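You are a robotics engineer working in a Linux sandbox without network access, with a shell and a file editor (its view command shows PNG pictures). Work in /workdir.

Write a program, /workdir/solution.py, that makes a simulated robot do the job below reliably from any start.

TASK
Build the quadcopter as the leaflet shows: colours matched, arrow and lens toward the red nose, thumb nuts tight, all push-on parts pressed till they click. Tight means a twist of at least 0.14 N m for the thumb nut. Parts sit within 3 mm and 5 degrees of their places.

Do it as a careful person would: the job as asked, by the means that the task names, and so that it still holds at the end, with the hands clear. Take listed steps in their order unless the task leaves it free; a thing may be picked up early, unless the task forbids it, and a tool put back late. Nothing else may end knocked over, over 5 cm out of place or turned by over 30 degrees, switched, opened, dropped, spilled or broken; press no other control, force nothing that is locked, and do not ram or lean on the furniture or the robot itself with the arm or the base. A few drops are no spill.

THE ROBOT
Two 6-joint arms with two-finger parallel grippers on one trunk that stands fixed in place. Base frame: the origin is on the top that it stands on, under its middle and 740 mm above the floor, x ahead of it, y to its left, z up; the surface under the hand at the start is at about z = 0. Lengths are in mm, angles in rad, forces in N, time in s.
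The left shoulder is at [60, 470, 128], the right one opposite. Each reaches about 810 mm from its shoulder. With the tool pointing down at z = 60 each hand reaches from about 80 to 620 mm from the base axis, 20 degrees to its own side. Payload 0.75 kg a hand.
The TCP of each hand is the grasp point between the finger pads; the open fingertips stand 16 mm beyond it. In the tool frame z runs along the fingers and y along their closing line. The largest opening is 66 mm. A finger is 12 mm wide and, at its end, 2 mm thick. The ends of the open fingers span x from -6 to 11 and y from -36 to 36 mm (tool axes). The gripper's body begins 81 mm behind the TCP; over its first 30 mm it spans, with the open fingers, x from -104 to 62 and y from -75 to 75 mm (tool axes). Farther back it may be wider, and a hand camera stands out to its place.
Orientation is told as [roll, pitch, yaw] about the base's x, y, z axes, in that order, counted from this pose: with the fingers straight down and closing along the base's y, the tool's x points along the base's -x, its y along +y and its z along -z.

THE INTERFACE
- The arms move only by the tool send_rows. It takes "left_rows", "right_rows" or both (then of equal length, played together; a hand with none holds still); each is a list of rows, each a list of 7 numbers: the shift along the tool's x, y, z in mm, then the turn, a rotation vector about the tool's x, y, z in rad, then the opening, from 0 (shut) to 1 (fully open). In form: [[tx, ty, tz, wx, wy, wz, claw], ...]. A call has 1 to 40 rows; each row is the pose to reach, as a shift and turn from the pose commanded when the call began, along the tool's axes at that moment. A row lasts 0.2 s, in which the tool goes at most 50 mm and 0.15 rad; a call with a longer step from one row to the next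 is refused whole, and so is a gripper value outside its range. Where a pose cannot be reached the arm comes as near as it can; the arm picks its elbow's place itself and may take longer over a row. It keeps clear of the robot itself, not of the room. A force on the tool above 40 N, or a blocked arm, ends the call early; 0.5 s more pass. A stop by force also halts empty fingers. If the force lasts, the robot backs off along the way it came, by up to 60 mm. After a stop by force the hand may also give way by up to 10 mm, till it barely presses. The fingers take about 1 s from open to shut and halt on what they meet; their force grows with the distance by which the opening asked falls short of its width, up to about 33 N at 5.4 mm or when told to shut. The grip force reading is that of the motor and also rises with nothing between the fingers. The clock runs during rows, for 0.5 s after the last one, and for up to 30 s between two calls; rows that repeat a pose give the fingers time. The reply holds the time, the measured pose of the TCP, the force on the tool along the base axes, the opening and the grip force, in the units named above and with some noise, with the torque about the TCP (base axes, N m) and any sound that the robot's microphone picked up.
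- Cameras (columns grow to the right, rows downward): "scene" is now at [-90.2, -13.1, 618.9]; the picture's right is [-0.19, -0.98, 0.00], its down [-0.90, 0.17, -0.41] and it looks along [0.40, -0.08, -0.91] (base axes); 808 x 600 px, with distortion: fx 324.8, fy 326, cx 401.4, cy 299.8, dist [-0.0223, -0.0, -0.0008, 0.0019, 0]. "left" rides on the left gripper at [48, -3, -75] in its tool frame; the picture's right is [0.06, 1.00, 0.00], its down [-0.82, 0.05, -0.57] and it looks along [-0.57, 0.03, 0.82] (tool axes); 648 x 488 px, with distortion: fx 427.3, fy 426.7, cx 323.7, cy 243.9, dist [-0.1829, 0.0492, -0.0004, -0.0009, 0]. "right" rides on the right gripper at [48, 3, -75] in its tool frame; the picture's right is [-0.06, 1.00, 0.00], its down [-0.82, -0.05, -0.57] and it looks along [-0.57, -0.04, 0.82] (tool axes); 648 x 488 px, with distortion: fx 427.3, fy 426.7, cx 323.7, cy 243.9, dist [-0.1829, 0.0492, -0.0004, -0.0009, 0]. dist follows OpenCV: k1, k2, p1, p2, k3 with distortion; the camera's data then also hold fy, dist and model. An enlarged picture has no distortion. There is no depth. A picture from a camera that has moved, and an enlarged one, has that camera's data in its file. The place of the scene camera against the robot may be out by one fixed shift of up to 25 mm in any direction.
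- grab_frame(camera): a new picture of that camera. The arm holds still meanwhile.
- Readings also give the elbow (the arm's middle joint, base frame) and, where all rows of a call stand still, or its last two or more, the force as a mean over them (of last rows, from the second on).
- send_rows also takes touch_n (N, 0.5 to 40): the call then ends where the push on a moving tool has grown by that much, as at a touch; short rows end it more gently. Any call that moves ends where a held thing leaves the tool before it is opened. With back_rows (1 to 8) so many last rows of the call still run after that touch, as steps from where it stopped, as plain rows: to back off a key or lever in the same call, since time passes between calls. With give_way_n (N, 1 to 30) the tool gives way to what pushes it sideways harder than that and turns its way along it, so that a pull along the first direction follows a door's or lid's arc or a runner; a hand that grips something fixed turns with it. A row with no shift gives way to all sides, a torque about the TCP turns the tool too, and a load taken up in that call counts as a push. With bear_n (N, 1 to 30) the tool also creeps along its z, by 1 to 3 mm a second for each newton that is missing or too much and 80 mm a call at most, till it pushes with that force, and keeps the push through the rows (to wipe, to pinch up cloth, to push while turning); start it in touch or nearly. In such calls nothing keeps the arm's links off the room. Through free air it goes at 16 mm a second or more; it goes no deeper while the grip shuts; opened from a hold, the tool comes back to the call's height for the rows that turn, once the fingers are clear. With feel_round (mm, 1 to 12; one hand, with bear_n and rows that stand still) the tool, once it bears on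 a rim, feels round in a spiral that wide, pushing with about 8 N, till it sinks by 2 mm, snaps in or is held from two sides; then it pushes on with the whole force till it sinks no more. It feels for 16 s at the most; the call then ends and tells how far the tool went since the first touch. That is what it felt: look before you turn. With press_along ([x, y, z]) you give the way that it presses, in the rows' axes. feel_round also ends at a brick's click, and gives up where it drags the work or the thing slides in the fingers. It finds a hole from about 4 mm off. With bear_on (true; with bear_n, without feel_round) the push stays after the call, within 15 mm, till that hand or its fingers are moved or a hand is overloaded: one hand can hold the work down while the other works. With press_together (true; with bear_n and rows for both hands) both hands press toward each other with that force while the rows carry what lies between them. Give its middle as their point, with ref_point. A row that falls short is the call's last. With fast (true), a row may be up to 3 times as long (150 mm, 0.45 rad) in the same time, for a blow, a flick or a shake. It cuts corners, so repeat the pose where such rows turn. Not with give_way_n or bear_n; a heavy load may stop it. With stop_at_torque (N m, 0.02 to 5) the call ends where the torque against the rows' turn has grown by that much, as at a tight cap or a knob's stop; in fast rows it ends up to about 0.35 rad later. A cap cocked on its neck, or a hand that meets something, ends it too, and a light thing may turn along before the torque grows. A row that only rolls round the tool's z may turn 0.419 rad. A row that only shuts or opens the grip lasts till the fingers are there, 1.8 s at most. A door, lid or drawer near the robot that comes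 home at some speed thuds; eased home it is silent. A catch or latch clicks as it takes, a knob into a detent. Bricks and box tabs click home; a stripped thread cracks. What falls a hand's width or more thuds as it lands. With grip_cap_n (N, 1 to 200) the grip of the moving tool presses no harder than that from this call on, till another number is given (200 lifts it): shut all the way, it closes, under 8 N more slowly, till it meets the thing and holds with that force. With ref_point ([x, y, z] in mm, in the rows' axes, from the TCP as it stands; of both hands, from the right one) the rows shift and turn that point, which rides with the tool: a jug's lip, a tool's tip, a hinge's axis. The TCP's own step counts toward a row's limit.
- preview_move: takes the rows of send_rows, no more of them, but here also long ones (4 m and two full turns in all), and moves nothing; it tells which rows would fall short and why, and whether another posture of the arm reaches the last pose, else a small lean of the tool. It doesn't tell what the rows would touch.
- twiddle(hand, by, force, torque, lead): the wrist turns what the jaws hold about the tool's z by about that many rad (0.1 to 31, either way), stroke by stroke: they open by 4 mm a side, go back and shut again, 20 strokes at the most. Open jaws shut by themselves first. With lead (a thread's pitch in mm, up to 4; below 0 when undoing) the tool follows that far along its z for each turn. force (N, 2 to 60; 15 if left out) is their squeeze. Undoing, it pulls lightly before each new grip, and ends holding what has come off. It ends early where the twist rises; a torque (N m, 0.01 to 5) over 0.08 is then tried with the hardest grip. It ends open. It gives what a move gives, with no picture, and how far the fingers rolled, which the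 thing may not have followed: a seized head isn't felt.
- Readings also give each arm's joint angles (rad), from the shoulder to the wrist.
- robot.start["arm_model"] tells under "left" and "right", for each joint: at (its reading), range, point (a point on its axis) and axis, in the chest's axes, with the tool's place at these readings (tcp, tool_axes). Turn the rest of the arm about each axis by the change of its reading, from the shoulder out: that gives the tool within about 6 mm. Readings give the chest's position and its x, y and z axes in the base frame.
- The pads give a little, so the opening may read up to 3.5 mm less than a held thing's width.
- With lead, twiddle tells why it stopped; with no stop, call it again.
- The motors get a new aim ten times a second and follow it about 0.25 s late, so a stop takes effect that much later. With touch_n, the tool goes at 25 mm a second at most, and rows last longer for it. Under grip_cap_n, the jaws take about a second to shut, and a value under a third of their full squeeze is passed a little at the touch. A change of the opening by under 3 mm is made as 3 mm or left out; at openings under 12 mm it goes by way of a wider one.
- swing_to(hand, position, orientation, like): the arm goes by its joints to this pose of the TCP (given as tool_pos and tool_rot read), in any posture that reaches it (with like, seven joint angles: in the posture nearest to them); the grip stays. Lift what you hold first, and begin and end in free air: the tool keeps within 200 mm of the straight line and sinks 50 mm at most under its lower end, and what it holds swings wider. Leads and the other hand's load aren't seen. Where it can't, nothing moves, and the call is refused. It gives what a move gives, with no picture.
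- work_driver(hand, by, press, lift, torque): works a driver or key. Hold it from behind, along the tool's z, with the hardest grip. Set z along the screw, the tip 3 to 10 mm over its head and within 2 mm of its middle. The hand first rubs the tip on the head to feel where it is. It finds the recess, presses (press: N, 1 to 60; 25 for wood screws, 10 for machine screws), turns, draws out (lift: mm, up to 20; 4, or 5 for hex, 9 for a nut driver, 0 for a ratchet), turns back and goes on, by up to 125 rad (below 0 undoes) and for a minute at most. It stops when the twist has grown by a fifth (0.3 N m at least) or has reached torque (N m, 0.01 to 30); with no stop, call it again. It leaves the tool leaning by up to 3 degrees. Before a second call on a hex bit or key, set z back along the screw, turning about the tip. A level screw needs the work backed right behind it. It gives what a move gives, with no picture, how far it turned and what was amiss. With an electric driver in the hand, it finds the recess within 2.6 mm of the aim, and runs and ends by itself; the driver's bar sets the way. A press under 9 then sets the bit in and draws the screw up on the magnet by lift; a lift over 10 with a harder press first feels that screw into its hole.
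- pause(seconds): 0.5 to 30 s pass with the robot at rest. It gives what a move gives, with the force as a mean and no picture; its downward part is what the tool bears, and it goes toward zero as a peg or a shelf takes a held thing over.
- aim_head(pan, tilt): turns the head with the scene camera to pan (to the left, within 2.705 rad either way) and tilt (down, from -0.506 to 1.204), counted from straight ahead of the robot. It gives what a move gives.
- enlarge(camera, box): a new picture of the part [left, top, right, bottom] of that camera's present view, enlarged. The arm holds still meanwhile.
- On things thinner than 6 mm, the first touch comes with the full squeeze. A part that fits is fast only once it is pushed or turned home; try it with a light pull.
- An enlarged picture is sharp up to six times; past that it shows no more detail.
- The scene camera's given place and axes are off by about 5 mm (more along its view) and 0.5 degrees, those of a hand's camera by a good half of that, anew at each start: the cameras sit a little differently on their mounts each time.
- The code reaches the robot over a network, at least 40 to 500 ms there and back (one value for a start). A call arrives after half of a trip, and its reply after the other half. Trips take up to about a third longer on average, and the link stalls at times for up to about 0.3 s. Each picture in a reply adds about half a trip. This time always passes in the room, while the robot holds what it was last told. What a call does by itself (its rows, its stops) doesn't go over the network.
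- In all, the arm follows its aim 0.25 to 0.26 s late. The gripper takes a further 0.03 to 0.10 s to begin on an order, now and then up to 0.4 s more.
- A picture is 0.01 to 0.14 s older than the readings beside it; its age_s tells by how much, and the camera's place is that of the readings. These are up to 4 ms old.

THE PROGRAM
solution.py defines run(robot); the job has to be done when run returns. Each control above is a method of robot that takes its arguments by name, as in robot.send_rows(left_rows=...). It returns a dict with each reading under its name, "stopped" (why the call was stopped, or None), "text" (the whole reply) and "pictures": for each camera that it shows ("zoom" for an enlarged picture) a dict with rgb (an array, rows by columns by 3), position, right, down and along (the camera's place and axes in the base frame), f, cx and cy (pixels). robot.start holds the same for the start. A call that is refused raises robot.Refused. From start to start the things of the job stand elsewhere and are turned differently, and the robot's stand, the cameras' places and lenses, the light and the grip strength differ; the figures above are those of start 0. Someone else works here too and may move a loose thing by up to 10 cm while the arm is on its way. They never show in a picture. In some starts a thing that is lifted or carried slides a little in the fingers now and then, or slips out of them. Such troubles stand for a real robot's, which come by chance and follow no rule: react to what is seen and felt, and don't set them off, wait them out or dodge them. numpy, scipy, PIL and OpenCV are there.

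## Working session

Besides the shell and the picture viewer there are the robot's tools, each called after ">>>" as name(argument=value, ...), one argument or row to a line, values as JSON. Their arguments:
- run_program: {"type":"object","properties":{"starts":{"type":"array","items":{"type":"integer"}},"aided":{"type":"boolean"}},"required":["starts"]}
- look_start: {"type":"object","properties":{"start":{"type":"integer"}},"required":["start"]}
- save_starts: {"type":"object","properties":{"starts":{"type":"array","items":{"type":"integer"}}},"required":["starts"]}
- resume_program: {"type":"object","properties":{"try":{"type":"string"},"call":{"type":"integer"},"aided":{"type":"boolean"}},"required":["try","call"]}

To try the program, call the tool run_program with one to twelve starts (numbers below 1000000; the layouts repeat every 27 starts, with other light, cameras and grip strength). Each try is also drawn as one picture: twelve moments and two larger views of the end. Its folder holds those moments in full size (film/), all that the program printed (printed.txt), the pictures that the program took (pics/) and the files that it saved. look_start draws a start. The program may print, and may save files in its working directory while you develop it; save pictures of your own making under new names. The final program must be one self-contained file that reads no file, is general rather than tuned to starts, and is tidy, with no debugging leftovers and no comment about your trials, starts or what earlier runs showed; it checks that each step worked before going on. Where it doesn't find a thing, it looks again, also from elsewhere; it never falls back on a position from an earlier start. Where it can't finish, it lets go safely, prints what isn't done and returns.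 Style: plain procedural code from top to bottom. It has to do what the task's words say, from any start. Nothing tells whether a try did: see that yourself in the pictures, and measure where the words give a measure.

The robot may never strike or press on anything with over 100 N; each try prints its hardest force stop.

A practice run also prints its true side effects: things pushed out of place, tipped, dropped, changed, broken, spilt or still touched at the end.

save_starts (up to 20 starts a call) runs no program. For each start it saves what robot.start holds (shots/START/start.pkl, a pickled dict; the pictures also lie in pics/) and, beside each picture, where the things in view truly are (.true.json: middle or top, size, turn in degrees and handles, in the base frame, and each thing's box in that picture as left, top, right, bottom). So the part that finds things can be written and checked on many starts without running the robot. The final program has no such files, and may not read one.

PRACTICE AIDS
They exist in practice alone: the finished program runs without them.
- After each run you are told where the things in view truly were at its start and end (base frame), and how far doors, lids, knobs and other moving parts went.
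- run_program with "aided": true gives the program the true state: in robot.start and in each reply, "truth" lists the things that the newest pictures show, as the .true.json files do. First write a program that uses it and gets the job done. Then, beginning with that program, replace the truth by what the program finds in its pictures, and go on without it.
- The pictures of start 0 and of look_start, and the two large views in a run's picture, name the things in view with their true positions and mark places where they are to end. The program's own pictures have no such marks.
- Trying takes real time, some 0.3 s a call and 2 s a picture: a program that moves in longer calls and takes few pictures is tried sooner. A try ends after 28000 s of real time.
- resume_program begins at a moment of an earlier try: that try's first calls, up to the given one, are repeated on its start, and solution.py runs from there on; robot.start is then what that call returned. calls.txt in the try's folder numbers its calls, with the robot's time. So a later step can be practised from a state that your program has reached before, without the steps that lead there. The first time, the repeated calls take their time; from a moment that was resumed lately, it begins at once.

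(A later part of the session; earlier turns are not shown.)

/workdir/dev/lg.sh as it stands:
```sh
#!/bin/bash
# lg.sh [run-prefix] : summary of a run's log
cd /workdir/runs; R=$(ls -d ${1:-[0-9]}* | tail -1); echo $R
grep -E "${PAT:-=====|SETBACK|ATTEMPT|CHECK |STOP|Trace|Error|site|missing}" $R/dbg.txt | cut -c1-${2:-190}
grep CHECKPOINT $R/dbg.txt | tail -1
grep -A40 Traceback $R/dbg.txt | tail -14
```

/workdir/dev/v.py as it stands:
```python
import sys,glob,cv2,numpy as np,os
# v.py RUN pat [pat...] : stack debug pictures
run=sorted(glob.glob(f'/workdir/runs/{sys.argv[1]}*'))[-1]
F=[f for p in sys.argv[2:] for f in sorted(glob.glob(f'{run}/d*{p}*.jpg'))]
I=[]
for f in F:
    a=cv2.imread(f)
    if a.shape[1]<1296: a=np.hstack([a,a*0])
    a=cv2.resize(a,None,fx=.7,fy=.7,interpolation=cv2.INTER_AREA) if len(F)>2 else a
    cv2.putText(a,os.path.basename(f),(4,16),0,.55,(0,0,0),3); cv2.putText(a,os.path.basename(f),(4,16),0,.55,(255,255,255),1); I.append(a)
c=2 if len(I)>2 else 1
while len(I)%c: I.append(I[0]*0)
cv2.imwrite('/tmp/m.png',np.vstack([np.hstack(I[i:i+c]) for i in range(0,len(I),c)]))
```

>>> run_program(
  starts=[18,19,20,21,22,23,24,25,26,55,56,60],
)

```text
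start 18: the program ran to its end; ended at 1398 s after 867 calls; force stops 0; side effects: qc deck is still touched; picture: runs/047_start18/film.png
truly, at the start (base frame, mm): drone body middle [251.0, -58.0, 15.0], turned 179.0 degrees; motor arm middle [182.0, 233.0, 19.0], turned 115.0 degrees; motor arm middle [236.0, 381.0, 19.0], turned 119.0 degrees; motor arm middle [385.0, 176.0, 19.0], turned 60.0 degrees; motor arm middle [340.0, 333.0, 19.0], turned 72.0 degrees; top deck middle [374.0, 501.0, 7.0], turned 158.0 degrees; flight controller middle [377.0, -94.0, 7.0], turned 152.0 degrees; canopy middle [154.0, -97.0, 12.0], turned 53.0 degrees; battery pack middle [230.0, -213.0, 13.0], turned -179.0 degrees; drone camera middle [304.0, -302.0, 11.0], turned 34.0 degrees; antenna middle [582.0, 417.0, 8.0], turned -77.0 degrees; propeller middle [457.0, -187.0, 9.0], turned 32.0 degrees; propeller middle [408.0, -378.0, 9.0], turned 107.0 degrees; propeller middle [604.0, -230.0, 9.0], turned -37.0 degrees; propeller middle [447.0, -249.0, 9.0], turned 2.0 degrees; thumb nut middle [346.0, 79.0, 7.0], turned -60.0 degrees
truly, at the end (base frame, mm): drone body middle [213.0, 53.0, 15.0], turned -162.0 degrees; motor arm middle [184.0, -36.0, 22.0], turned -114.0 degrees; motor arm middle [290.0, -1.0, 22.0], turned -29.0 degrees; motor arm middle [255.0, 108.0, 22.0], turned 63.0 degrees; motor arm middle [146.0, 71.0, 22.0], turned 156.0 degrees; top deck middle [224.0, 19.0, 24.0], turned -162.0 degrees; flight controller middle [377.0, -94.0, 7.0], turned 152.0 degrees; canopy middle [145.0, -236.0, 12.0], turned 0.0 degrees; battery pack middle [230.0, -213.0, 13.0], turned -179.0 degrees; antenna middle [582.0, 417.0, 8.0],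 turned -77.0 degrees; propeller middle [457.0, -187.0, 9.0], turned 32.0 degrees; propeller middle [408.0, -378.0, 9.0], turned 107.0 degrees; propeller middle [604.0, -230.0, 9.0], turned -37.0 degrees; propeller middle [447.0, -249.0, 9.0], turned 2.0 degrees; thumb nut middle [176.0, 58.0, 27.0], turned 43.0 degrees; thumb nut middle [240.0, 79.0, 32.0], turned -53.0 degrees
nut: the drone is not where it was
solution.py:1000: RuntimeWarning: overflow encountered in matmul
  lag = wanted + to_joints @ step - middle - joints
solution.py:1001: RuntimeWarning: invalid value encountered in matmul
  step += 0.3 * (way - to_point @ (lag - np.clip(lag, -half, half)))
  r = _umath_linalg.det(a, signature=signature)
EXCEPTION LinAlgError('SVD did not converge')

start 19: the program ran to its end; ended at 2329 s after 1671 calls; force stops 0; side effects: none; picture: runs/047_start19/film.png
truly, at the start (base frame, mm): drone body middle [371.0, 103.0, 15.0], turned -163.0 degrees; motor arm middle [96.0, 129.0, 19.0], turned 110.0 degrees; motor arm middle [217.0, 307.0, 19.0], turned 92.0 degrees; motor arm middle [217.0, 110.0, 19.0], turned 107.0 degrees; motor arm middle [304.0, 357.0, 19.0], turned 118.0 degrees; top deck middle [55.0, 279.0, 7.0], turned -4.0 degrees; flight controller middle [252.0, 19.0, 7.0], turned 166.0 degrees; canopy middle [279.0, -180.0, 12.0], turned 37.0 degrees; battery pack middle [268.0, -351.0, 13.0], turned -50.0 degrees; drone camera middle [150.0, 10.0, 11.0], turned -72.0 degrees; antenna middle [334.0, 251.0, 8.0], turned -154.0 degrees; propeller middle [411.0, -64.0, 9.0], turned -154.0 degrees; propeller middle [426.0, -387.0, 9.0], turned -175.0 degrees; propeller middle [27.0, -230.0, 9.0], turned 77.0 degrees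; propeller middle [447.0, -306.0, 9.0], turned -147.0 degrees; thumb nut middle [92.0, -84.0, 7.0], turned 65.0 degrees
truly, at the end (base frame, mm): drone body middle [257.0, -9.0, 15.0], turned 86.0 degrees; motor arm middle [186.0, 53.0, 22.0], turned 131.0 degrees; motor arm middle [179.0, -60.0, 22.0], turned -141.0 degrees; motor arm middle [294.0, -68.0, 22.0], turned -47.0 degrees; motor arm middle [300.0, 46.0, 22.0], turned 43.0 degrees; top deck middle [222.0, -7.0, 24.0], turned 86.0 degrees; canopy middle [240.0, -8.0, 33.0], turned -4.0 degrees; battery pack middle [190.0, -5.0, 34.0], turned -94.0 degrees; drone camera middle [290.0, -11.0, 32.0], turned 87.0 degrees; antenna middle [155.0, -3.0, 44.0], turned -67.0 degrees; propeller middle [314.0, -89.0, 45.0], turned 163.0 degrees; propeller middle [322.0, 66.0, 45.0], turned 44.0 degrees; propeller middle [167.0, 75.0, 45.0], turned -169.0 degrees; propeller middle [156.0, -78.0, 45.0], turned 38.0 degrees; thumb nut middle [272.0, -44.0, 27.0], turned 22.0 degrees; thumb nut middle [208.0, 28.0, 27.0], turned -162.0 degrees
arm: the left hand is held up
nut: the drone is not where it was
antenna: the antenna is not where it was
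antenna: the antenna is not where it was
The quadcopter is built.

start 20: the program ran to its end; ended at 2231 s after 1487 calls; force stops 0; side effects: none; picture: runs/047_start20/film.png
truly, at the start (base frame, mm): drone body middle [323.0, 6.0, 15.0], turned -158.0 degrees; motor arm middle [144.0, 153.0, 19.0], turned 68.0 degrees; motor arm middle [180.0, 291.0, 19.0], turned 108.0 degrees; motor arm middle [420.0, 169.0, 19.0], turned 55.0 degrees; motor arm middle [294.0, 279.0, 19.0], turned 74.0 degrees; top deck middle [478.0, 384.0, 7.0], turned 151.0 degrees; flight controller middle [328.0, -163.0, 7.0], turned 161.0 degrees; canopy middle [198.0, -127.0, 12.0], turned -172.0 degrees; battery pack middle [439.0, -23.0, 13.0], turned 26.0 degrees; drone camera middle [224.0, -376.0, 11.0], turned -102.0 degrees; propeller middle [101.0, -231.0, 9.0], turned -15.0 degrees; propeller middle [382.0, -367.0, 9.0], turned 23.0 degrees; propeller middle [422.0, -206.0, 9.0], turned 65.0 degrees; propeller middle [580.0, -387.0, 9.0], turned -62.0 degrees; thumb nut middle [329.0, 191.0, 7.0], turned 81.0 degrees; thumb nut middle [293.0, -428.0, 7.0], turned 152.0 degrees
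truly, at the end (base frame, mm): drone body middle [245.0, 8.0, 15.0], turned 102.0 degrees; motor arm middle [297.0, -40.0, 22.0], turned -33.0 degrees; motor arm middle [184.0, -62.0, 22.0], turned -125.0 degrees; motor arm middle [161.0, 48.0, 22.0], turned 147.0 degrees; motor arm middle [272.0, 72.0, 22.0], turned 57.0 degrees; top deck middle [211.0, 1.0, 24.0], turned 102.0 degrees; canopy middle [228.0, 5.0, 33.0], turned 12.0 degrees; battery pack middle [179.0, -6.0, 34.0], turned -78.0 degrees; drone camera middle [278.0, 15.0, 32.0], turned 101.0 degrees; antenna middle [145.0, -13.0, 44.0], turned -168.0 degrees; propeller middle [322.0, -55.0, 45.0], turned 147.0 degrees; propeller middle [288.0, 96.0, 45.0], turned -154.0 degrees; propeller middle [137.0, 63.0, 45.0], turned 117.0 degrees; propeller middle [167.0, -86.0, 45.0], turned 145.0 degrees; thumb nut middle [254.0, 45.0, 27.0], turned 115.0 degrees; thumb nut middle [269.0, -22.0, 27.0], turned 60.0 degrees
The quadcopter is built.

start 21: the program ran to its end; ended at 2812 s after 1581 calls; force stops 0; side effects: none; picture: runs/047_start21/film.png
truly, at the start (base frame, mm): drone body middle [231.0, 57.0, 15.0], turned -65.0 degrees; motor arm middle [75.0, 118.0, 19.0], turned 127.0 degrees; motor arm middle [170.0, 308.0, 19.0], turned 105.0 degrees; motor arm middle [336.0, 226.0, 19.0], turned 92.0 degrees; motor arm middle [302.0, 370.0, 19.0], turned 108.0 degrees; top deck middle [450.0, 440.0, 7.0], turned 44.0 degrees; flight controller middle [237.0, -144.0, 7.0], turned -104.0 degrees; canopy middle [53.0, -271.0, 12.0], turned -38.0 degrees; battery pack middle [277.0, -397.0, 13.0], turned -110.0 degrees; drone camera middle [271.0, -227.0, 11.0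], turned 156.0 degrees; propeller middle [535.0, -323.0, 9.0], turned 104.0 degrees; propeller middle [375.0, -48.0, 9.0], turned 47.0 degrees; propeller middle [367.0, 81.0, 9.0], turned 130.0 degrees; propeller middle [435.0, -459.0, 9.0], turned 64.0 degrees; thumb nut middle [301.0, -311.0, 7.0], turned -3.0 degrees; thumb nut middle [340.0, -260.0, 7.0], turned -66.0 degrees
truly, at the end (base frame, mm): drone body middle [220.0, -54.0, 15.0], turned -16.0 degrees; motor arm middle [154.0, -78.0, 22.0], turned -149.0 degrees; motor arm middle [186.0, 34.0, 22.0], turned 117.0 degrees; motor arm middle [294.0, 3.0, 22.0], turned 31.0 degrees; motor arm middle [265.0, -107.0, 22.0], turned -58.0 degrees; top deck middle [230.0, -21.0, 24.0], turned -16.0 degrees; canopy middle [225.0, -37.0, 33.0], turned -16.0 degrees; battery pack middle [239.0, 11.0, 34.0], turned -15.0 degrees; drone camera middle [211.0, -86.0, 32.0], turned -16.0 degrees; antenna middle [248.0, 44.0, 44.0], turned 75.0 degrees; propeller middle [129.0, -93.0, 45.0], turned -148.0 degrees; propeller middle [173.0, 60.0, 45.0], turned -122.0 degrees; propeller middle [319.0, 18.0, 45.0], turned -88.0 degrees; propeller middle [280.0, -131.0, 45.0], turned -28.0 degrees; thumb nut middle [267.0, -14.0, 27.0], turned 156.0 degrees; thumb nut middle [183.0, -61.0, 27.0], turned -177.0 degrees
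nut: the drone is not where it was
nut: the drone is not where it was
nut: the drone is not where it was
The quadcopter is built.

start 22: the program ran to its end; ended at 1641 s after 1181 calls; force stops 0; side effects: none; picture: runs/047_start22/film.png
truly, at the start (base frame, mm): drone body middle [247.0, 50.0, 15.0], turned -6.0 degrees; motor arm middle [276.0, 208.0, 19.0], turned 77.0 degrees; motor arm middle [312.0, 338.0, 19.0], turned 118.0 degrees; top deck middle [537.0, 310.0, 7.0], turned -17.0 degrees; flight controller middle [418.0, -415.0, 7.0], turned -26.0 degrees; drone camera middle [410.0, -278.0, 11.0], turned -143.0 degrees; antenna middle [343.0, 16.0, 8.0], turned 60.0 degrees; propeller middle [385.0, -35.0, 9.0], turned 176.0 degrees; propeller middle [383.0, -217.0, 9.0], turned -14.0 degrees; propeller middle [506.0, -323.0, 9.0], turned -52.0 degrees; thumb nut middle [582.0, -312.0, 7.0], turned -151.0 degrees; thumb nut middle [301.0, -178.0, 7.0], turned 26.0 degrees; quadcopter leaflet middle [594.0, -20.0, 133.0], turned -90.0 degrees
truly, at the end (base frame, mm): drone body middle [215.0, -54.0, 15.0], turned -1.0 degrees; motor arm middle [157.0, 20.0, 22.0], turned 137.0 degrees; motor arm middle [272.0, 21.0, 22.0], turned 47.0 degrees; motor arm middle [272.0, -93.0, 22.0], turned -43.0 degrees; top deck middle [215.0, -19.0, 24.0], turned 0.0 degrees; canopy middle [215.0, -37.0, 33.0], turned -90.0 degrees; battery pack middle [194.0, -385.0, 13.0], turned -158.0 degrees; drone camera middle [410.0, -278.0, 11.0], turned -143.0 degrees; propeller middle [520.0, -480.0, 9.0], turned -148.0 degrees; propeller middle [385.0, -35.0, 9.0], turned 176.0 degrees; propeller middle [383.0, -217.0, 9.0],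 turned -14.0 degrees; propeller middle [506.0, -323.0, 9.0], turned -52.0 degrees; thumb nut middle [249.0, -71.0, 27.0], turned -122.0 degrees; thumb nut middle [249.0, -3.0, 27.0], turned -156.0 degrees
deck: the deck is not where it was
deck: the deck is not where it was
battery: the right arm's move was cut short
battery: the right arm's move was cut short
battery: the right arm's move was cut short
battery: the right arm's move was cut short
battery: the right hand met something
battery: the right arm's move was cut short
battery: the right hand met something
battery: the right hand met something
battery: the right hand met something
Not done: battery, camera, antenna, propeller, propeller, propeller, propeller

start 23: the program ran to its end; ended at 776 s after 582 calls; force stops 0; side effects: qc nut4 is still touched; picture: runs/047_start23/film.png
truly, at the start (base frame, mm): drone body middle [333.0, -66.0, 15.0], turned 2.0 degrees; motor arm middle [220.0, 169.0, 19.0], turned 56.0 degrees; motor arm middle [255.0, 317.0, 19.0], turned 88.0 degrees; motor arm middle [426.0, 170.0, 19.0], turned 79.0 degrees; motor arm middle [352.0, 211.0, 19.0], turned 73.0 degrees; top deck middle [458.0, 25.0, 7.0], turned 0.0 degrees; flight controller middle [225.0, 26.0, 7.0], turned -111.0 degrees; battery pack middle [271.0, -341.0, 13.0], turned 143.0 degrees; drone camera middle [531.0, -275.0, 11.0], turned -83.0 degrees; propeller middle [142.0, -208.0, 9.0], turned -80.0 degrees; propeller middle [441.0, -291.0, 9.0], turned 84.0 degrees; propeller middle [361.0, -236.0, 9.0], turned 31.0 degrees; propeller middle [497.0, -413.0, 9.0], turned 67.0 degrees; thumb nut middle [275.0, -417.0, 7.0], turned -35.0 degrees; thumb nut middle [304.0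, -504.0, 7.0], turned 93.0 degrees; thumb nut middle [340.0, -355.0, 7.0], turned -61.0 degrees
truly, at the end (base frame, mm): drone body middle [354.0, -406.0, 20.0], turned 46.0 degrees; motor arm middle [338.0, -314.0, 37.0], turned 93.0 degrees; motor arm middle [260.0, -398.0, 26.0], turned -177.0 degrees; motor arm middle [344.0, -475.0, 23.0], turned -86.0 degrees; motor arm middle [423.0, -393.0, 28.0], turned 3.0 degrees; top deck middle [328.0, -385.0, 36.0], turned 46.0 degrees; flight controller middle [113.0, 179.0, 7.0], turned 90.0 degrees; canopy middle [427.0, -111.0, 12.0], turned 28.0 degrees; antenna middle [437.0, 274.0, 23.0], turned 90.0 degrees; propeller middle [142.0, -208.0, 9.0], turned -80.0 degrees; propeller middle [441.0, -291.0, 9.0], turned 84.0 degrees; propeller middle [360.0, -237.0, 9.0], turned 31.0 degrees; propeller middle [497.0, -413.0, 9.0], turned 67.0 degrees; thumb nut middle [304.0, -504.0, 7.0], turned 93.0 degrees; thumb nut middle [338.0, -469.0, 297.0], turned -109.0 degrees
arm: the controller is not where it was
arm: the controller is not where it was
arm: the antenna is not where it was
nut: the drone is not where it was
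nut: the body is not to be seen on the table
nut: the body is not to be seen on the table
nut: the body is not to be seen on the table
nut: the body is not to be seen on the table
nut: the body is not to be seen on the table
nut: the body is not to be seen on the table
nut: the body is not to be seen on the table
nut: the body is not to be seen on the table
the body is not to be seen on the table
Not done: nut, nut, nut, nut, controller, canopy, battery, camera, antenna, propeller, propeller, propeller, propeller

start 24: the program ran to its end; ended at 2100 s after 1478 calls; force stops 0; side effects: none; picture: runs/047_start24/film.png
truly, at the start (base frame, mm): drone body middle [267.0, 87.0, 15.0], turned 66.0 degrees; motor arm middle [197.0, 217.0, 19.0], turned 91.0 degrees; motor arm middle [199.0, 364.0, 19.0], turned 69.0 degrees; motor arm middle [290.0, 304.0, 19.0], turned 110.0 degrees; motor arm middle [245.0, 474.0, 19.0], turned 117.0 degrees; top deck middle [406.0, 298.0, 7.0], turned -13.0 degrees; flight controller middle [104.0, 65.0, 7.0], turned 62.0 degrees; canopy middle [56.0, -295.0, 12.0], turned 52.0 degrees; battery pack middle [410.0, 127.0, 13.0], turned 87.0 degrees; drone camera middle [483.0, -283.0, 11.0], turned -166.0 degrees; antenna middle [304.0, 207.0, 8.0], turned -174.0 degrees; propeller middle [298.0, -160.0, 9.0], turned -127.0 degrees; propeller middle [292.0, -380.0, 9.0], turned 45.0 degrees; propeller middle [386.0, -290.0, 9.0], turned -78.0 degrees; propeller middle [401.0, -31.0, 9.0], turned 173.0 degrees; thumb nut middle [419.0, -166.0, 7.0], turned 92.0 degrees
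truly, at the end (base frame, mm): drone body middle [216.0, 17.0, 15.0], turned -172.0 degrees; motor arm middle [171.0, -65.0, 22.0], turned -124.0 degrees; motor arm middle [282.0, -48.0, 22.0], turned -39.0 degrees; motor arm middle [267.0, 66.0, 22.0], turned 53.0 degrees; motor arm middle [154.0, 48.0, 22.0], turned 143.0 degrees; top deck middle [220.0, -17.0, 24.0], turned -172.0 degrees; canopy middle [217.0, 0.0, 33.0], turned 98.0 degrees; battery pack middle [224.0, -49.0, 34.0], turned 8.0 degrees; drone camera middle [210.0, 50.0, 32.0], turned -172.0 degrees; antenna middle [229.0, -84.0, 44.0], turned 160.0 degrees; propeller middle [155.0, -89.0, 45.0], turned 146.0 degrees; propeller middle [130.0, 66.0, 45.0], turned -37.0 degrees; propeller middle [284.0, 89.0, 45.0], turned 53.0 degrees; propeller middle [304.0, -67.0, 45.0], turned 141.0 degrees; thumb nut middle [179.0, 29.0, 27.0], turned -52.0 degrees; thumb nut middle [247.0, 39.0, 27.0], turned 73.0 degrees
canopy: the drone is not where it was
canopy: the drone is not where it was
antenna: the antenna is not where it was
antenna: the antenna is not where it was
The quadcopter is built.

start 25: the program ran to its end; ended at 1749 s after 1062 calls; force stops 0; side effects: none; picture: runs/047_start25/film.png
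truly, at the start (base frame, mm): drone body middle [233.0, 41.0, 15.0], turned 125.0 degrees; motor arm middle [253.0, 200.0, 19.0], turned 122.0 degrees; motor arm middle [236.0, 382.0, 19.0], turned 111.0 degrees; motor arm middle [369.0, 254.0, 19.0], turned 89.0 degrees; motor arm middle [380.0, 405.0, 19.0], turned 96.0 degrees; top deck middle [473.0, 276.0, 7.0], turned 6.0 degrees; flight controller middle [437.0, 16.0, 7.0], turned 171.0 degrees; canopy middle [614.0, -301.0, 12.0], turned -8.0 degrees; battery pack middle [56.0, -206.0, 13.0], turned -143.0 degrees; drone camera middle [271.0, -127.0, 11.0], turned -142.0 degrees; antenna middle [491.0, 97.0, 8.0], turned -50.0 degrees; propeller middle [367.0, -3.0, 9.0], turned -102.0 degrees; propeller middle [396.0, -289.0, 9.0], turned 88.0 degrees; propeller middle [370.0, -397.0, 9.0], turned -5.0 degrees; propeller middle [490.0, -439.0, 9.0], turned 113.0 degrees; thumb nut middle [360.0, 144.0, 7.0], turned 78.0 degrees
truly, at the end (base frame, mm): drone body middle [241.0, 13.0, 15.0], turned 95.0 degrees; motor arm middle [164.0, 65.0, 22.0], turned 137.0 degrees; motor arm middle [171.0, -48.0, 22.0], turned -133.0 degrees; motor arm middle [286.0, -41.0, 22.0], turned -41.0 degrees; motor arm middle [277.0, 73.0, 22.0], turned 48.0 degrees; top deck middle [207.0, 10.0, 24.0], turned 94.0 degrees; flight controller middle [224.0, 12.0, 28.0], turned 93.0 degrees; canopy middle [614.0, -301.0, 12.0], turned -8.0 degrees; battery pack middle [56.0, -206.0, 13.0], turned -143.0 degrees; drone camera middle [271.0, -127.0, 11.0], turned -142.0 degrees; antenna middle [491.0, 97.0, 8.0], turned -50.0 degrees; propeller middle [300.0, -233.0, 9.0], turned -178.0 degrees; propeller middle [396.0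, -289.0, 9.0], turned 88.0 degrees; propeller middle [370.0, -397.0, 9.0], turned -5.0 degrees; propeller middle [490.0, -439.0, 9.0], turned 113.0 degrees; thumb nut middle [255.0, 48.0, 27.0], turned 105.0 degrees
nut: the nut is not where it was
nut: the nut is not where it was
canopy: the canopy is not where it was
solution.py:1000: RuntimeWarning: overflow encountered in matmul
  lag = wanted + to_joints @ step - middle - joints
solution.py:1001: RuntimeWarning: invalid value encountered in matmul
  step += 0.3 * (way - to_point @ (lag - np.clip(lag, -half, half)))
  r = _umath_linalg.det(a, signature=signature)
EXCEPTION LinAlgError('SVD did not converge')

start 26: the program ran to its end; ended at 1517 s after 951 calls; force stops 0; side effects: none; picture: runs/047_start26/film.png
truly, at the start (base frame, mm): drone body middle [287.0, 91.0, 15.0], turned 113.0 degrees; motor arm middle [155.0, 215.0, 19.0], turned 65.0 degrees; motor arm middle [246.0, 401.0, 19.0], turned 98.0 degrees; motor arm middle [327.0, 268.0, 19.0], turned 78.0 degrees; motor arm middle [400.0, 297.0, 19.0], turned 89.0 degrees; top deck middle [518.0, 430.0, 7.0], turned -144.0 degrees; flight controller middle [370.0, -108.0, 7.0], turned -120.0 degrees; canopy middle [433.0, -129.0, 12.0], turned -162.0 degrees; battery pack middle [124.0, -217.0, 13.0], turned 170.0 degrees; drone camera middle [276.0, -225.0, 11.0], turned -64.0 degrees; antenna middle [421.0, 180.0, 8.0], turned -149.0 degrees; propeller middle [236.0, -138.0, 9.0], turned 54.0 degrees; propeller middle [439.0, -333.0, 9.0], turned 87.0 degrees; propeller middle [471.0, 30.0, 9.0], turned 174.0 degrees; propeller middle [189.0, -396.0, 9.0], turned 82.0 degrees; thumb nut middle [307.0, -437.0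, 7.0], turned 149.0 degrees
truly, at the end (base frame, mm): drone body middle [197.0, 20.0, 15.0], turned 178.0 degrees; motor arm middle [257.0, 59.0, 22.0], turned 42.0 degrees; motor arm middle [251.0, -56.0, 22.0], turned -48.0 degrees; motor arm middle [138.0, -52.0, 22.0], turned -137.0 degrees; motor arm middle [142.0, 63.0, 22.0], turned 131.0 degrees; top deck middle [196.0, -14.0, 24.0], turned 178.0 degrees; flight controller middle [370.0, -108.0, 7.0], turned -120.0 degrees; canopy middle [433.0, -129.0, 12.0], turned -162.0 degrees; battery pack middle [124.0, -217.0, 13.0], turned 170.0 degrees; drone camera middle [276.0, -225.0, 11.0], turned -64.0 degrees; antenna middle [421.0, 180.0, 8.0], turned -149.0 degrees; propeller middle [309.0, -318.0, 9.0], turned 1.0 degrees; propeller middle [439.0, -333.0, 9.0], turned 87.0 degrees; propeller middle [471.0, 30.0, 9.0], turned 174.0 degrees; propeller middle [189.0, -396.0, 9.0], turned 82.0 degrees; thumb nut middle [164.0, 38.0, 27.0], turned -8.0 degrees
nut: the nut does not sit right
nut: the nut is not to be seen on the table
nut: the nut does not sit right
nut: the fingers missed the nut
nut: the nut is not where it was
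nut: the nut is not to be seen on the table
nut: the nut does not sit right
nut: the nut is not where it was
nut: the left hand is held up
Not done: nut, controller, canopy, battery, camera, antenna, propeller, propeller, propeller, propeller

start 55: the program ran to its end; ended at 2082 s after 1515 calls; force stops 0; side effects: none; picture: runs/047_start55/film.png
truly, at the start (base frame, mm): drone body middle [352.0, -26.0, 15.0], turned -50.0 degrees; motor arm middle [79.0, 130.0, 19.0], turned 115.0 degrees; motor arm middle [104.0, 274.0, 19.0], turned 87.0 degrees; motor arm middle [234.0, 259.0, 19.0], turned 62.0 degrees; motor arm middle [345.0, 328.0, 19.0], turned 56.0 degrees; top deck middle [284.0, 494.0, 7.0], turned -38.0 degrees; flight controller middle [196.0, -76.0, 7.0], turned -45.0 degrees; canopy middle [305.0, 102.0, 12.0], turned 135.0 degrees; battery pack middle [221.0, -263.0, 13.0], turned -51.0 degrees; drone camera middle [220.0, -188.0, 11.0], turned -21.0 degrees; antenna middle [304.0, 179.0, 8.0], turned -121.0 degrees; propeller middle [360.0, -151.0, 9.0], turned 156.0 degrees; propeller middle [383.0, -439.0, 9.0], turned 142.0 degrees; propeller middle [498.0, -220.0, 9.0], turned -175.0 degrees; propeller middle [494.0, -328.0, 9.0], turned -160.0 degrees; thumb nut middle [386.0, -308.0, 7.0], turned 164.0 degrees
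truly, at the end (base frame, mm): drone body middle [248.0, 22.0, 15.0], turned 96.0 degrees; motor arm middle [296.0, -30.0, 22.0], turned -36.0 degrees; motor arm middle [180.0, -42.0, 22.0], turned -131.0 degrees; motor arm middle [168.0, 69.0, 22.0], turned 144.0 degrees; motor arm middle [281.0, 84.0, 22.0], turned 54.0 degrees; top deck middle [213.0, 19.0, 24.0], turned 96.0 degrees; canopy middle [231.0, 20.0, 33.0], turned 96.0 degrees; battery pack middle [181.0, 15.0, 34.0], turned -84.0 degrees; drone camera middle [281.0, 26.0, 32.0], turned 96.0 degrees; antenna middle [146.0, 11.0, 44.0], turned 52.0 degrees; propeller middle [145.0, 87.0, 45.0], turned 144.0 degrees; propeller middle [161.0, -63.0, 45.0], turned -41.0 degrees; propeller middle [319.0, -47.0, 45.0], turned 143.0 degrees; propeller middle [298.0, 107.0, 45.0], turned -157.0 degrees; thumb nut middle [269.0, -10.0, 27.0], turned -23.0 degrees; thumb nut middle [261.0, 58.0, 27.0], turned -21.0 degrees
antenna: the antenna is not where it was
antenna: the antenna lies otherwise than it did
antenna: the antenna is not where it was
antenna: the antenna is not where it was
The quadcopter is built.

start 56: the program ran to its end; ended at 1999 s after 1447 calls; force stops 0; side effects: none; picture: runs/047_start56/film.png
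truly, at the start (base frame, mm): drone body middle [241.0, 65.0, 15.0], turned 85.0 degrees; motor arm middle [187.0, 228.0, 19.0], turned 56.0 degrees; motor arm middle [260.0, 350.0, 19.0], turned 94.0 degrees; motor arm middle [386.0, 152.0, 19.0], turned 118.0 degrees; motor arm middle [373.0, 395.0, 19.0], turned 106.0 degrees; top deck middle [526.0, 269.0, 7.0], turned -78.0 degrees; flight controller middle [440.0, -226.0, 7.0], turned 171.0 degrees; canopy middle [495.0, -159.0, 12.0], turned 60.0 degrees; battery pack middle [282.0, -355.0, 13.0], turned 117.0 degrees; drone camera middle [217.0, -310.0, 11.0], turned -178.0 degrees; antenna middle [276.0, 226.0, 8.0], turned 139.0 degrees; propeller middle [417.0, -98.0, 9.0], turned -102.0 degrees; propeller middle [484.0, -390.0, 9.0], turned 3.0 degrees; propeller middle [471.0, 7.0, 9.0], turned 140.0 degrees; propeller middle [300.0, -161.0, 9.0], turned -70.0 degrees; thumb nut middle [320.0, -36.0, 7.0], turned 15.0 degrees
truly, at the end (base frame, mm): drone body middle [250.0, 8.0, 15.0], turned 123.0 degrees; motor arm middle [157.0, 15.0, 22.0], turned 169.0 degrees; motor arm middle [217.0, -79.0, 22.0], turned -105.0 degrees; motor arm middle [316.0, -17.0, 22.0], turned -10.0 degrees; motor arm middle [252.0, 78.0, 22.0], turned 80.0 degrees; top deck middle [221.0, -11.0, 24.0], turned 122.0 degrees; canopy middle [236.0, -1.0, 33.0], turned 122.0 degrees; battery pack middle [193.0, -28.0, 34.0], turned 123.0 degrees; drone camera middle [278.0, 26.0, 32.0], turned 122.0 degrees; antenna middle [164.0, -47.0, 44.0], turned -111.0 degrees; propeller middle [128.0, 20.0, 45.0], turned -10.0 degrees; propeller middle [209.0, -107.0, 45.0], turned 75.0 degrees; propeller middle [344.0, -22.0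, 45.0], turned 109.0 degrees; propeller middle [257.0, 106.0, 45.0], turned 20.0 degrees; thumb nut middle [283.0, -12.0, 27.0], turned -58.0 degrees; thumb nut middle [246.0, 46.0, 27.0], turned -5.0 degrees
arm: the nut is not where it was
arm: the nut is not where it was
The quadcopter is built.

start 60: the program ran to its end; ended at 2200 s after 1509 calls; force stops 0; side effects: none; picture: runs/047_start60/film.png
truly, at the start (base frame, mm): drone body middle [212.0, 16.0, 15.0], turned -85.0 degrees; motor arm middle [233.0, 154.0, 19.0], turned 109.0 degrees; motor arm middle [233.0, 271.0, 19.0], turned 72.0 degrees; motor arm middle [424.0, 152.0, 19.0], turned 57.0 degrees; motor arm middle [292.0, 193.0, 19.0], turned 87.0 degrees; top deck middle [462.0, 294.0, 7.0], turned -74.0 degrees; flight controller middle [370.0, 10.0, 7.0], turned 137.0 degrees; canopy middle [411.0, -189.0, 12.0], turned -28.0 degrees; battery pack middle [128.0, -91.0, 13.0], turned -59.0 degrees; drone camera middle [273.0, -497.0, 11.0], turned -66.0 degrees; antenna middle [152.0, 147.0, 8.0], turned -19.0 degrees; propeller middle [215.0, -313.0, 9.0], turned 119.0 degrees; propeller middle [283.0, -170.0, 9.0], turned -122.0 degrees; propeller middle [315.0, -305.0, 9.0], turned 63.0 degrees; propeller middle [423.0, -548.0, 9.0], turned -36.0 degrees; thumb nut middle [312.0, -43.0, 7.0], turned 44.0 degrees
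truly, at the end (base frame, mm): drone body middle [215.0, -14.0, 15.0], turned -76.0 degrees; motor arm middle [301.0, -50.0, 22.0], turned -28.0 degrees; motor arm middle [189.0, -78.0, 22.0], turned -123.0 degrees; motor arm middle [161.0, 31.0, 22.0], turned 149.0 degrees; motor arm middle [273.0, 60.0, 22.0], turned 59.0 degrees; top deck middle [249.0, -6.0, 24.0], turned -76.0 degrees; canopy middle [232.0, -10.0, 33.0], turned 104.0 degrees; battery pack middle [280.0, 2.0, 34.0], turned 104.0 degrees; drone camera middle [183.0, -23.0, 32.0], turned -75.0 degrees; antenna middle [314.0, 10.0, 44.0], turned -16.0 degrees; propeller middle [136.0, 46.0, 45.0], turned -30.0 degrees; propeller middle [173.0, -103.0, 45.0], turned 148.0 degrees; propeller middle [327.0, -64.0, 45.0], turned -27.0 degrees; propeller middle [288.0, 85.0, 45.0], turned 30.0 degrees; thumb nut middle [207.0, -52.0, 27.0], turned -24.0 degrees; thumb nut middle [273.0, -35.0, 27.0], turned -30.0 degrees
The quadcopter is built.
```

```bash
cd /workdir/runs; tail -42 047_start18/dbg.txt | cut -c1-190 | grep -v "^ *\^\|~~~"; tail -12 047_start18/moves.txt | cut -c1-200; echo ======; tail -40 047_start25/dbg.txt | cut -c1-190 | grep -v "^ *\^\|~~~" | head -24; tail -8 047_start25/moves.txt | cut -c1-200
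```

```text
[859]       twist 0.1 0.26 j6 0.49 tip z 0.01
[860]       twist 0.14 0.32 j6 0.58 tip z -0.01
[861]       twist 0.07 0.28 j6 0.68 tip z -0.15
[862]       twist 0.1 0.32 j6 0.78 tip z -0.18
[863]       twist 0.11 0.33 j6 0.88 tip z -0.13
[864]       twist 0.06 0.3 j6 0.98 tip z -0.22
[865] STROKE 0 twist 0.22
[867] Traceback (most recent call last):
  File "solution.py", line 2167, in run
    try: _run(robot)
  File "solution.py", line 2163, in run
    build(w)
  File "solution.py", line 2079, in build
    do_step(w, kind, corner)
  File "solution.py", line 2014, in do_step
    put_on(w, kind, corner)
  File "solution.py", line 1999, in put_on
    let_go(w, hand, 45)
  File "solution.py", line 1541, in let_go
    sink(w, hand, TIP, -25 * tool[:3, 2], 5)
  File "solution.py", line 1038, in sink
    return send(w, hand, aims + aims[-1:], free=False)
  File "solution.py", line 940, in send
    rows = [[*(back @ aim)[:3, 3].tolist(), *turn_of(back @ aim).tolist(), w["claw"][hand]] for aim in aims]
  File "solution.py", line 36, in turn_of
    return Rotation.from_matrix(pose[:3, :3]).as_rotvec()
  File "scipy/spatial/transform/_rotation.pyx", line 1159, in scipy.spatial.transform._rotation.Rotation.from_matrix
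    u, s, vh = gufunc(a, signature=signature)
    raise LinAlgError("SVD did not converge")
numpy.linalg.LinAlgError: SVD did not converge

[856] roll stroke r tip [242.65  75.6   21.14] dq [  0. -32.  14.   0.  -8. -29.] F [0.6, 2.0, 18.1] T [-0.17, 0.29, 0.11] open 18.1
[857] roll stroke r tip [242.5   75.44  20.96] dq [  1. -65.  74.   1. -42. -29.] F [2.5, 6.6, 17.9] T [-0.15, 0.29, 0.11] open 18.1
[858] roll stroke r tip [242.49  75.82  21.08] dq [ -0. -28.  -6.   3.   2. -27.] F [-2.7, -7.2, 15.6] T [0.39, 0.02, 0.1] open 18.3
[859] roll stroke r tip [242.43  75.75  21.01] dq [  1. -44.  39.   1. -24. -23.] F [2.4, 5.6, 17.3] T [-0.06, 0.35, 0.1] open 18.3
[860] roll stroke r tip [242.31  75.78  20.99] dq [  1. -52.  42.   2. -26. -30.] F [2.0, 6.4, 17.7] T [-0.04, 0.4, 0.14] open 18.3
[861] roll stroke r tip [242.38  75.94  20.85] dq [  1. -31.   1.   2.  -3. -26.] F [-3.1, -9.1, 15.3] T [0.57, 0.09, 0.07] open 18.3
[862] roll stroke r tip [242.42  76.24  20.82] dq [  2. -16. -19.   1.  10. -29.] F [-3.1, -8.6, 15.0] T [0.57, 0.02, 0.1] open 18.3
[863] roll stroke r tip [242.41  75.98  20.87] dq [  2. -47.  44.   0. -30. -30.] F [3.1, 7.1, 18.6] T [0.08, 0.37, 0.11] open 18.3
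[864] roll stroke r tip [242.28  76.27  20.78] dq [  1. -22. -17.   3.   5. -27.] F [-3.1, -9.9, 15.1] T [0.63, 0.1, 0.06] open 18.3
[865] roll stroke r tip [242.34  76.29  20.81] dq [  2. -28.   6.   1.  -6. -10.] F [-4.8, -10.2, 15.7] T [0.52, 0.12, -0.04] open 18.3
[866] press screw_down r tip [242.2   76.15  21.09] dq [  1. -10.  -8.   1.   6.  -9.] F [4.9, 11.1, 4.8] T [-0.09, 0.2, -0.06] open 18.3
[867] set_jaws screw_down r tip [242.51  75.94  19.68] dq [-1. -3.  8.  1. -4. -6.] F [3.3, 8.5, 1.9] T [-0.21, -0.07, -0.01] open 25.2
======
[1057]   observe body 0.5 [-0.25  0.79 -0.21  0.34  0.25 -0.23]
[1057] CHECK controller True q 0.54 off seat [ 1.34 -0.26  1.8  -0.89 -6.22 -1.  ]
[1057] CHECKPOINT controllerNone cpu 50 real 1172
[1057] ===== fetch canopy None 4.9 right lean 0.0 [ 602.8  -319.93   12.13]
[1062]   match canopy [(0.29, 80), (0.23, -9)]
[1062]   observe canopy 0.33 [ 8.45  2.29  8.6   0.04 -0.05  0.26]
[1062] SETBACK canopy None the canopy is not where it was
[1062] CHECKPOINT setback cpu 50 real 1177
[1062] Traceback (most recent call last):
  File "solution.py", line 2167, in run
    try: _run(robot)
  File "solution.py", line 2163, in run
    build(w)
  File "solution.py", line 2076, in build
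    recover(w)
  File "solution.py", line 2040, in recover
    let_go(w, hand, 70)
  File "solution.py", line 1541, in let_go
    sink(w, hand, TIP, -25 * tool[:3, 2], 5)
  File "solution.py", line 1038, in sink
    return send(w, hand, aims + aims[-1:], free=False)
  File "solution.py", line 940, in send
    rows = [[*(back @ aim)[:3, 3].tolist(), *turn_of(back @ aim).tolist(), w["claw"][hand]] for aim in aims]
  File "solution.py", line 36, in turn_of
[1051] press push_home r tip [222.17   6.38  28.68] dq [ -9. -25. -15. -15.  -6.  -9.] F [2.2, 4.5, 16.2] T [0.0, -0.3, 0.12] open 29.2
[1052] press push_home r tip [221.6    6.07  28.88] dq [ -2. -13.  -6.  -0.  -1.  -1.] F [-0.2, -0.6, -1.0] T [-0.38, 0.07, -0.05] open 29.2
[1053] set_jaws let_go r tip [221.71   6.3   29.06] dq [-0. -1.  1.  1. -2. -1.] F [-2.5, -5.8, -1.7] T [0.14, 0.02, -0.05] open 37.2
[1054] sink let_go r tip [221.33   5.43  51.88] dq [ -5.  10. -11.   1.   9.  -4.] F [0.7, 0.6, -5.6] T [0.17, -0.12, 0.03] open 37.2
[1055] follow move_to r tip [217.52   3.24  71.9 ] dq [-3.  5. -2. -1.  9.  1.] F [1.9, 6.3, -3.5] T [0.18, -0.14, 0.06] open 37.2
[1058] follow travel r tip [ 352.72 -173.23  129.53] dq [ -3. -11.   5.   8.   3.  -7.] F [-4.2, -5.9, -5.1] T [0.11, -0.22, 0.04] open 65.9
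[1059] follow travel r tip [ 445.69 -326.39  129.35] dq [ 4. -3. -0.  8. -9.  1.] F [-2.7, -0.9, -1.2] T [-0.03, -0.21, 0.04] open 65.9
[1060] follow travel r tip [ 604.13 -303.45   73.37] dq [ -3.  60. -95.  -0.  48.  -1.] F [-15.7, -4.6, -1.4] T [0.12, -0.15, 0.03] open 65.9
```

```bash
cd /workdir/runs; grep -A42 "fetch nut 1" 047_start18/dbg.txt | cut -c1-150 | tail -48; grep -E "^\[8(4[0-9]|5[0-5])\]" 047_start18/moves.txt | cut -c1-170; ../dev/lg.sh 047_start18 2>/dev/null | tail; cd ../dev; ./lg.sh 047_start18 | tail -12
```

```text
[512] CHECKPOINT setback cpu 28 real 495
[518]   match body [(0.27, 102), (0.19, -77)]
[522] grip nut q 0.65 1 change [ 0.15 -0.05 -0.09  0.02  0.69 -0.01] open 18.7
[532]   match nut [(0.44, -1)]
[532]   observe nut 0.55 [-0.08  0.13 -0.38 -0.39 -0.38 -0.73]
[532] ===== fetch nut 1 0.7 right lean 0.0 [ 350.34 -399.76    6.52]
[535]   match nut [(0.43, 1)]
[535]   observe nut 0.53 [ 0.35 -0.45  0.05 -0.44 -0.29  2.91]
[535]   observe purple propeller 0.71 [ 1.21 -0.28 -1.53 -0.4   0.55 -0.17]
[539]   observe nut 0.56 [ 0.21  0.79 -0.09 -0.13 -0.33 -1.01]
[542] closed 18.5 33.1 [ 0.61 -0.17  0.74 -0.23  0.17  0.07]
[545] grip nut q 0.57 1 change [ 0.3   0.06  0.21  0.01 -0.28 -0.  ] open 18.5
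[547] grip nut q 0.49 1 change [-0.2  -0.07  1.11 -0.05  1.92  0.01] open 18.5
[547]   observe body 0.32 [-1.03 -0.26  1.91  0.25  0.01 -0.23]
[547] seat moved [-0.86 -0.1   1.25  0.19  0.01 -0.16]
[551] grip nut q 0.46 1 change [ 0.28  0.07 -1.06  0.03 -0.64 -0.01] open 18.5
[551]   observe body 0.24 [-0.66 -0.22 -0.99 -0.35  0.25  0.07]
[551] seat moved [-0.56 -0.17 -0.63 -0.14  0.1   0.06]
[555] at mouth [-0.36 -0.09  0.74 -0.11  0.25 -0.29]
[556]    lower 9.34 [0.73 0.27 9.42]
[557]    lower 7.64 [0.49 0.1  7.72]
[558]    lower 5.94 [ 0.58 -0.09  5.47]
[559]    lower 4.24 [ 0.64 -0.35  3.69]
[560]    lower 2.54 [ 0.54 -0.25  3.79]
[561]    lower 0.84 [ 0.54 -0.15  3.69]
[562]    nudge [ 0.77 -0.16  3.64]
[562] ATTEMPT nut (0, 0) height 3.64
[564]       twist 0.03 0.06 j6 2.85 tip z 7.51
[564] STROKE 0 twist 0.0
[569]   observe body 0.46 [ 0.55 -1.2  -0.33  0.06 -0.69  0.18]
[569] drone turned 0.18 nut 0.5 [ 0.41 -0.7   4.81]
[575]       twist -0.01 -0.01 j6 2.84 tip z 6.35
[575] STROKE 1 twist 0.0
[580]   observe body 0.43 [ 1.64  0.36  0.09  0.17 -0.5   0.07]
[580] drone turned 0.07 nut 0.53 [ 0.61 -1.14  5.2 ]
[586]       twist 0.1 0.05 j6 2.84 tip z 6.24
[586] STROKE 2 twist 0.0
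[591]   observe body 0.47 [ 0.73  0.03  0.04  0.05 -0.43 -0.02]
[591] drone turned -0.02 nut 0.58 [ 0.71 -1.3   4.85]
[601]       twist 0.04 -0.02 j6 2.84 tip z 6.18
[601] STROKE 3 twist 0.0
[606]   observe body 0.46 [ 1.29  0.48  0.05  0.12 -0.4  -0.21]
[606] drone turned -0.2 nut 0.55 [ 0.67 -1.17  3.9 ]
[612]       twist 0.09 0.08 j6 2.83 tip z 4.94
[612] STROKE 4 twist 0.0
[617]   observe body 0.46 [ 2.01  0.52  0.12  0.07 -0.18  0.05]
[617] drone turned 0.05 nut 0.52 [ 0.6  -1.17  3.42]
[623]       twist 0.03 0.07 j6 2.84 tip z 6.23
[840] step_to lower r tip [242.97  76.09  30.8 ] dq [ 0. -9.  5.  0. -7. -1.] F [-6.4, -17.9, -3.5] T [0.37, 0.05, -0.01] open 18.5
[841] press lower r tip [243.26  76.39  29.4 ] dq [-0. -5. -8.  0. -2. -0.] F [5.0, 13.8, 8.7] T [-0.05, 0.2, 0.0] open 18.5
[842] step_to lower r tip [243.18  76.23  29.42] dq [ -0.  -8.  10.   1. -13.  -1.] F [6.6, 18.8, 6.5] T [0.01, 0.17, 0.0] open 18.5
[843] step_to lower r tip [242.61  75.47  29.73] dq [  0. -24.  35.  -0. -22.   1.] F [-6.1, -18.3, -1.8] T [0.41, 0.03, 0.0] open 18.5
[844] press lower r tip [242.99  76.18  29.33] dq [ -0.  -9. -21.  -0.   6.   0.] F [5.3, 13.5, 9.2] T [-0.03, 0.22, 0.01] open 18.5
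[845] press stroke r tip [243.05  76.26  29.41] dq [ -0. -11. -26.   3.  10.  -0.] F [-4.9, -13.8, 6.2] T [0.48, -0.04, -0.03] open 18.5
[846] roll stroke r tip [243.04  76.19  28.58] dq [    8.    55.  -199.    -1.    91. -3356.] F [-0.2, -0.4, 8.3] T [-0.08, 0.0, 0.03] open 18.3
[847] press stroke r tip [243.22  75.35  20.96] dq [  2. -34.  41.  -3. -27.   4.] F [0.2, 3.4, 19.6] T [-0.09, -0.13, -0.01] open 18.3
[848] roll stroke r tip [243.2   75.48  20.93] dq [  0. -23.  12.   0. -11.  -2.] F [-1.6, -4.4, 18.9] T [0.23, -0.24, 0.0] open 18.1
[849] roll stroke r tip [243.06  75.76  20.61] dq [  0. -16.  -1.   1.  -5.  -8.] F [-1.0, -2.0, 18.6] T [0.22, -0.07, 0.02] open 18.1
[850] press stroke r tip [243.04  75.48  20.52] dq [ -0. -36.  34.   2. -19.   2.] F [0.7, 3.6, 23.7] T [-0.29, 0.07, 0.02] open 18.1
[851] roll stroke r tip [242.65  75.7   21.02] dq [    5.    70.  -229.     3.   111. -3024.] F [1.8, 4.5, 3.7] T [-0.23, -0.02, -0.02] open 18.1
[852] press stroke r tip [242.86  75.41  20.8 ] dq [  1. -42.  31.  -1. -18. -11.] F [-3.3, -8.6, 15.3] T [0.23, 0.08, -0.05] open 18.1
[853] roll stroke r tip [242.81  75.45  20.78] dq [ -1. -43.  26.   1. -15. -22.] F [0.1, 3.8, 18.2] T [-0.31, 0.1, 0.09] open 18.1
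[854] roll stroke r tip [242.79  75.69  20.86] dq [ -0. -24. -12.  -0.   6. -25.] F [-2.2, -3.9, 16.4] T [0.11, 0.27, 0.06] open 18.1
[855] roll stroke r tip [242.82  75.89  21.14] dq [ -0. -20. -10.   0.   4. -25.] F [-0.1, -3.1, 17.5] T [-0.03, 0.28, 0.13] open 18.1
    return Rotation.from_matrix(pose[:3, :3]).as_rotvec()
           ~~~~~~~~~~~~~~~~~~~~^^^^^^^^^^^^^^
  File "scipy/spatial/transform/_rotation.pyx", line 1159, in scipy.spatial.transform._rotation.Rotation.from_matrix
    u, s, vh = gufunc(a, signature=signature)
               ~~~~~~^^^^^^^^^^^^^^^^^^^^^^^^
    raise LinAlgError("SVD did not converge")
numpy.linalg.LinAlgError: SVD did not converge

                                             ~~~~~~~^^^^^^^^^^^^
  File "solution.py", line 36, in turn_of
    return Rotation.from_matrix(pose[:3, :3]).as_rotvec()
           ~~~~~~~~~~~~~~~~~~~~^^^^^^^^^^^^^^
  File "scipy/spatial/transform/_rotation.pyx", line 1159, in scipy.spatial.transform._rotation.Rotation.from_matrix
    u, s, vh = gufunc(a, signature=signature)
               ~~~~~~^^^^^^^^^^^^^^^^^^^^^^^^
    raise LinAlgError("SVD did not converge")
numpy.linalg.LinAlgError: SVD did not converge
```

```bash
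cd /workdir/dev; ./lg.sh 047_start18 | grep -E "^\[" | tail -16 | cut -c1-150; grep -E "^\[(50[4-9]|51[0-2])\]" ../runs/047_start18/dbg.txt | cut -c1-150;  grep -E "^\[8(2[0-9]|3[0-9]|4[0-7])\]" ../runs/047_start18/dbg.txt | cut -c1-250; python v.py 047_start18 051[12] 08[23]*seat
```

```text
[362] CHECK deck False q 0.74 off seat [-0.08  0.02 -0.21 -0.04  0.31  0.02]
[362] ===== fetch nut 0 0.7 left lean 0.0 [348.32  79.25   6.55]
[393] ATTEMPT nut (0, 0) height 3.95
[490] CHECK nut True q 0.59 off seat [ 0.6  -1.23  0.83 -1.81  0.17 -0.27]
[490] ===== fetch nut 1 0.7 right lean 0.0 [ 144.39 -156.9     6.47]
[512] SETBACK nut 1 the drone is not where it was
[532] ===== fetch nut 1 0.7 right lean 0.0 [ 350.34 -399.76    6.52]
[562] ATTEMPT nut (0, 0) height 3.64
[667] CHECK nut True q 0.53 off seat [-0.79 -0.35  1.52  1.21  2.69 -0.24]
[667] ===== fetch nut 2 0.7 right lean 0.0 [ 246.26 -319.94    6.47]
[700] ATTEMPT nut (0, 0) height 3.04
[794] CHECK nut True q 0.56 off seat [ 0.13 -0.42 -0.39 -0.43  1.53  1.13]
[794] ===== fetch nut 3 4.8 right lean 0.0 [410.6   -7.99   6.51]
[844] ATTEMPT nut (0, 0) height 3.19
[867] Traceback (most recent call last):
[794] CHECKPOINT nut2 cpu 42 real 905
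[506] grip nut q 0.54 1 change [-0.31  0.06  0.22  0.02  0.11  0.  ] open 18.7
[508] grip nut q 0.49 1 change [ 0.09 -0.09  0.35  0.    1.34 -0.01] open 18.7
[508]   observe body 0.32 [-0.21 -1.3   0.68  0.11  0.13 -0.1 ]
[508] seat moved [-0.11 -1.2   0.47  0.03  0.05 -0.1 ]
[512] grip nut q 0.45 1 change [-0.34  0.04  0.11 -0.05 -1.18  0.  ] open 18.7
[512]   observe body 0.2 [-0.37 -0.74  0.45 -0.17  0.42  0.03]
[512]   match body [(0.05, 104)]
[512]   observe body 0.22 [-0.55  0.14 -1.36  0.45  1.42  0.01]
[512] SETBACK nut 1 the drone is not where it was
[512] CHECKPOINT setback cpu 28 real 495
[825] at mouth [ 0.02  0.24  2.2   0.41 -0.32  0.14]
[826]    lower 10.8 [-0.42 -0.45 11.85]
[827]    lower 9.1 [-0.01  0.01 13.37]
[828]    nudge [ 0.27 -2.72  8.41]
[829]    lower 6.71 [ 0.37  0.58 11.42]
[830]    nudge [ 0.45 -1.98  7.07]
[831]    lower 5.37 [-0.15  1.13 10.07]
[832]    nudge [ 0.07 -0.63  5.31]
[833]    lower 3.61 [0.82 1.23 9.17]
[834]    nudge [0.73 0.4  5.85]
[835]    lower 4.15 [0.47 1.22 9.6 ]
[836]    nudge [0.25 0.41 5.04]
[837]    lower 3.34 [0.17 0.11 3.95]
[838]    lower 1.64 [0.29 0.72 4.69]
[839]    nudge [0.26 1.22 3.28]
[840]    lower 1.58 [0.3  1.39 4.66]
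[841]    nudge [0.59 1.69 3.25]
[842]    lower 1.55 [0.52 1.54 3.27]
[843]    lower -0.15 [-0.07  0.74  3.59]
[844]    nudge [0.32 1.45 3.19]
[844] ATTEMPT nut (0, 0) height 3.19
[846] send_rows TEXT None ['right hand out of reach, approached as far as the arm can: row 8 (row 8: joint 2 at its end (1 is at the shoulder); short by 3.0 mm and 0.122 rad)']
[847]       twist -0.01 -0.05 j6 -0.51 tip z -0.04Traceback (most recent call last):
  File "/workdir/dev/v.py", line 13, in <module>
    cv2.imwrite('/tmp/m.png',np.vstack([np.hstack(I[i:i+c]) for i in range(0,len(I),c)]))
                             ~~~~~~~~~^^^^^^^^^^^^^^^^^^^^^^^^^^^^^^^^^^^^^^^^^^^^^^^^^^
    return _nx.concatenate(arrs, 0, dtype=dtype, casting=casting)
           ~~~~~~~~~~~~~~~^^^^^^^^^^^^^^^^^^^^^^^^^^^^^^^^^^^^^^^
ValueError: need at least one array to concatenate
```

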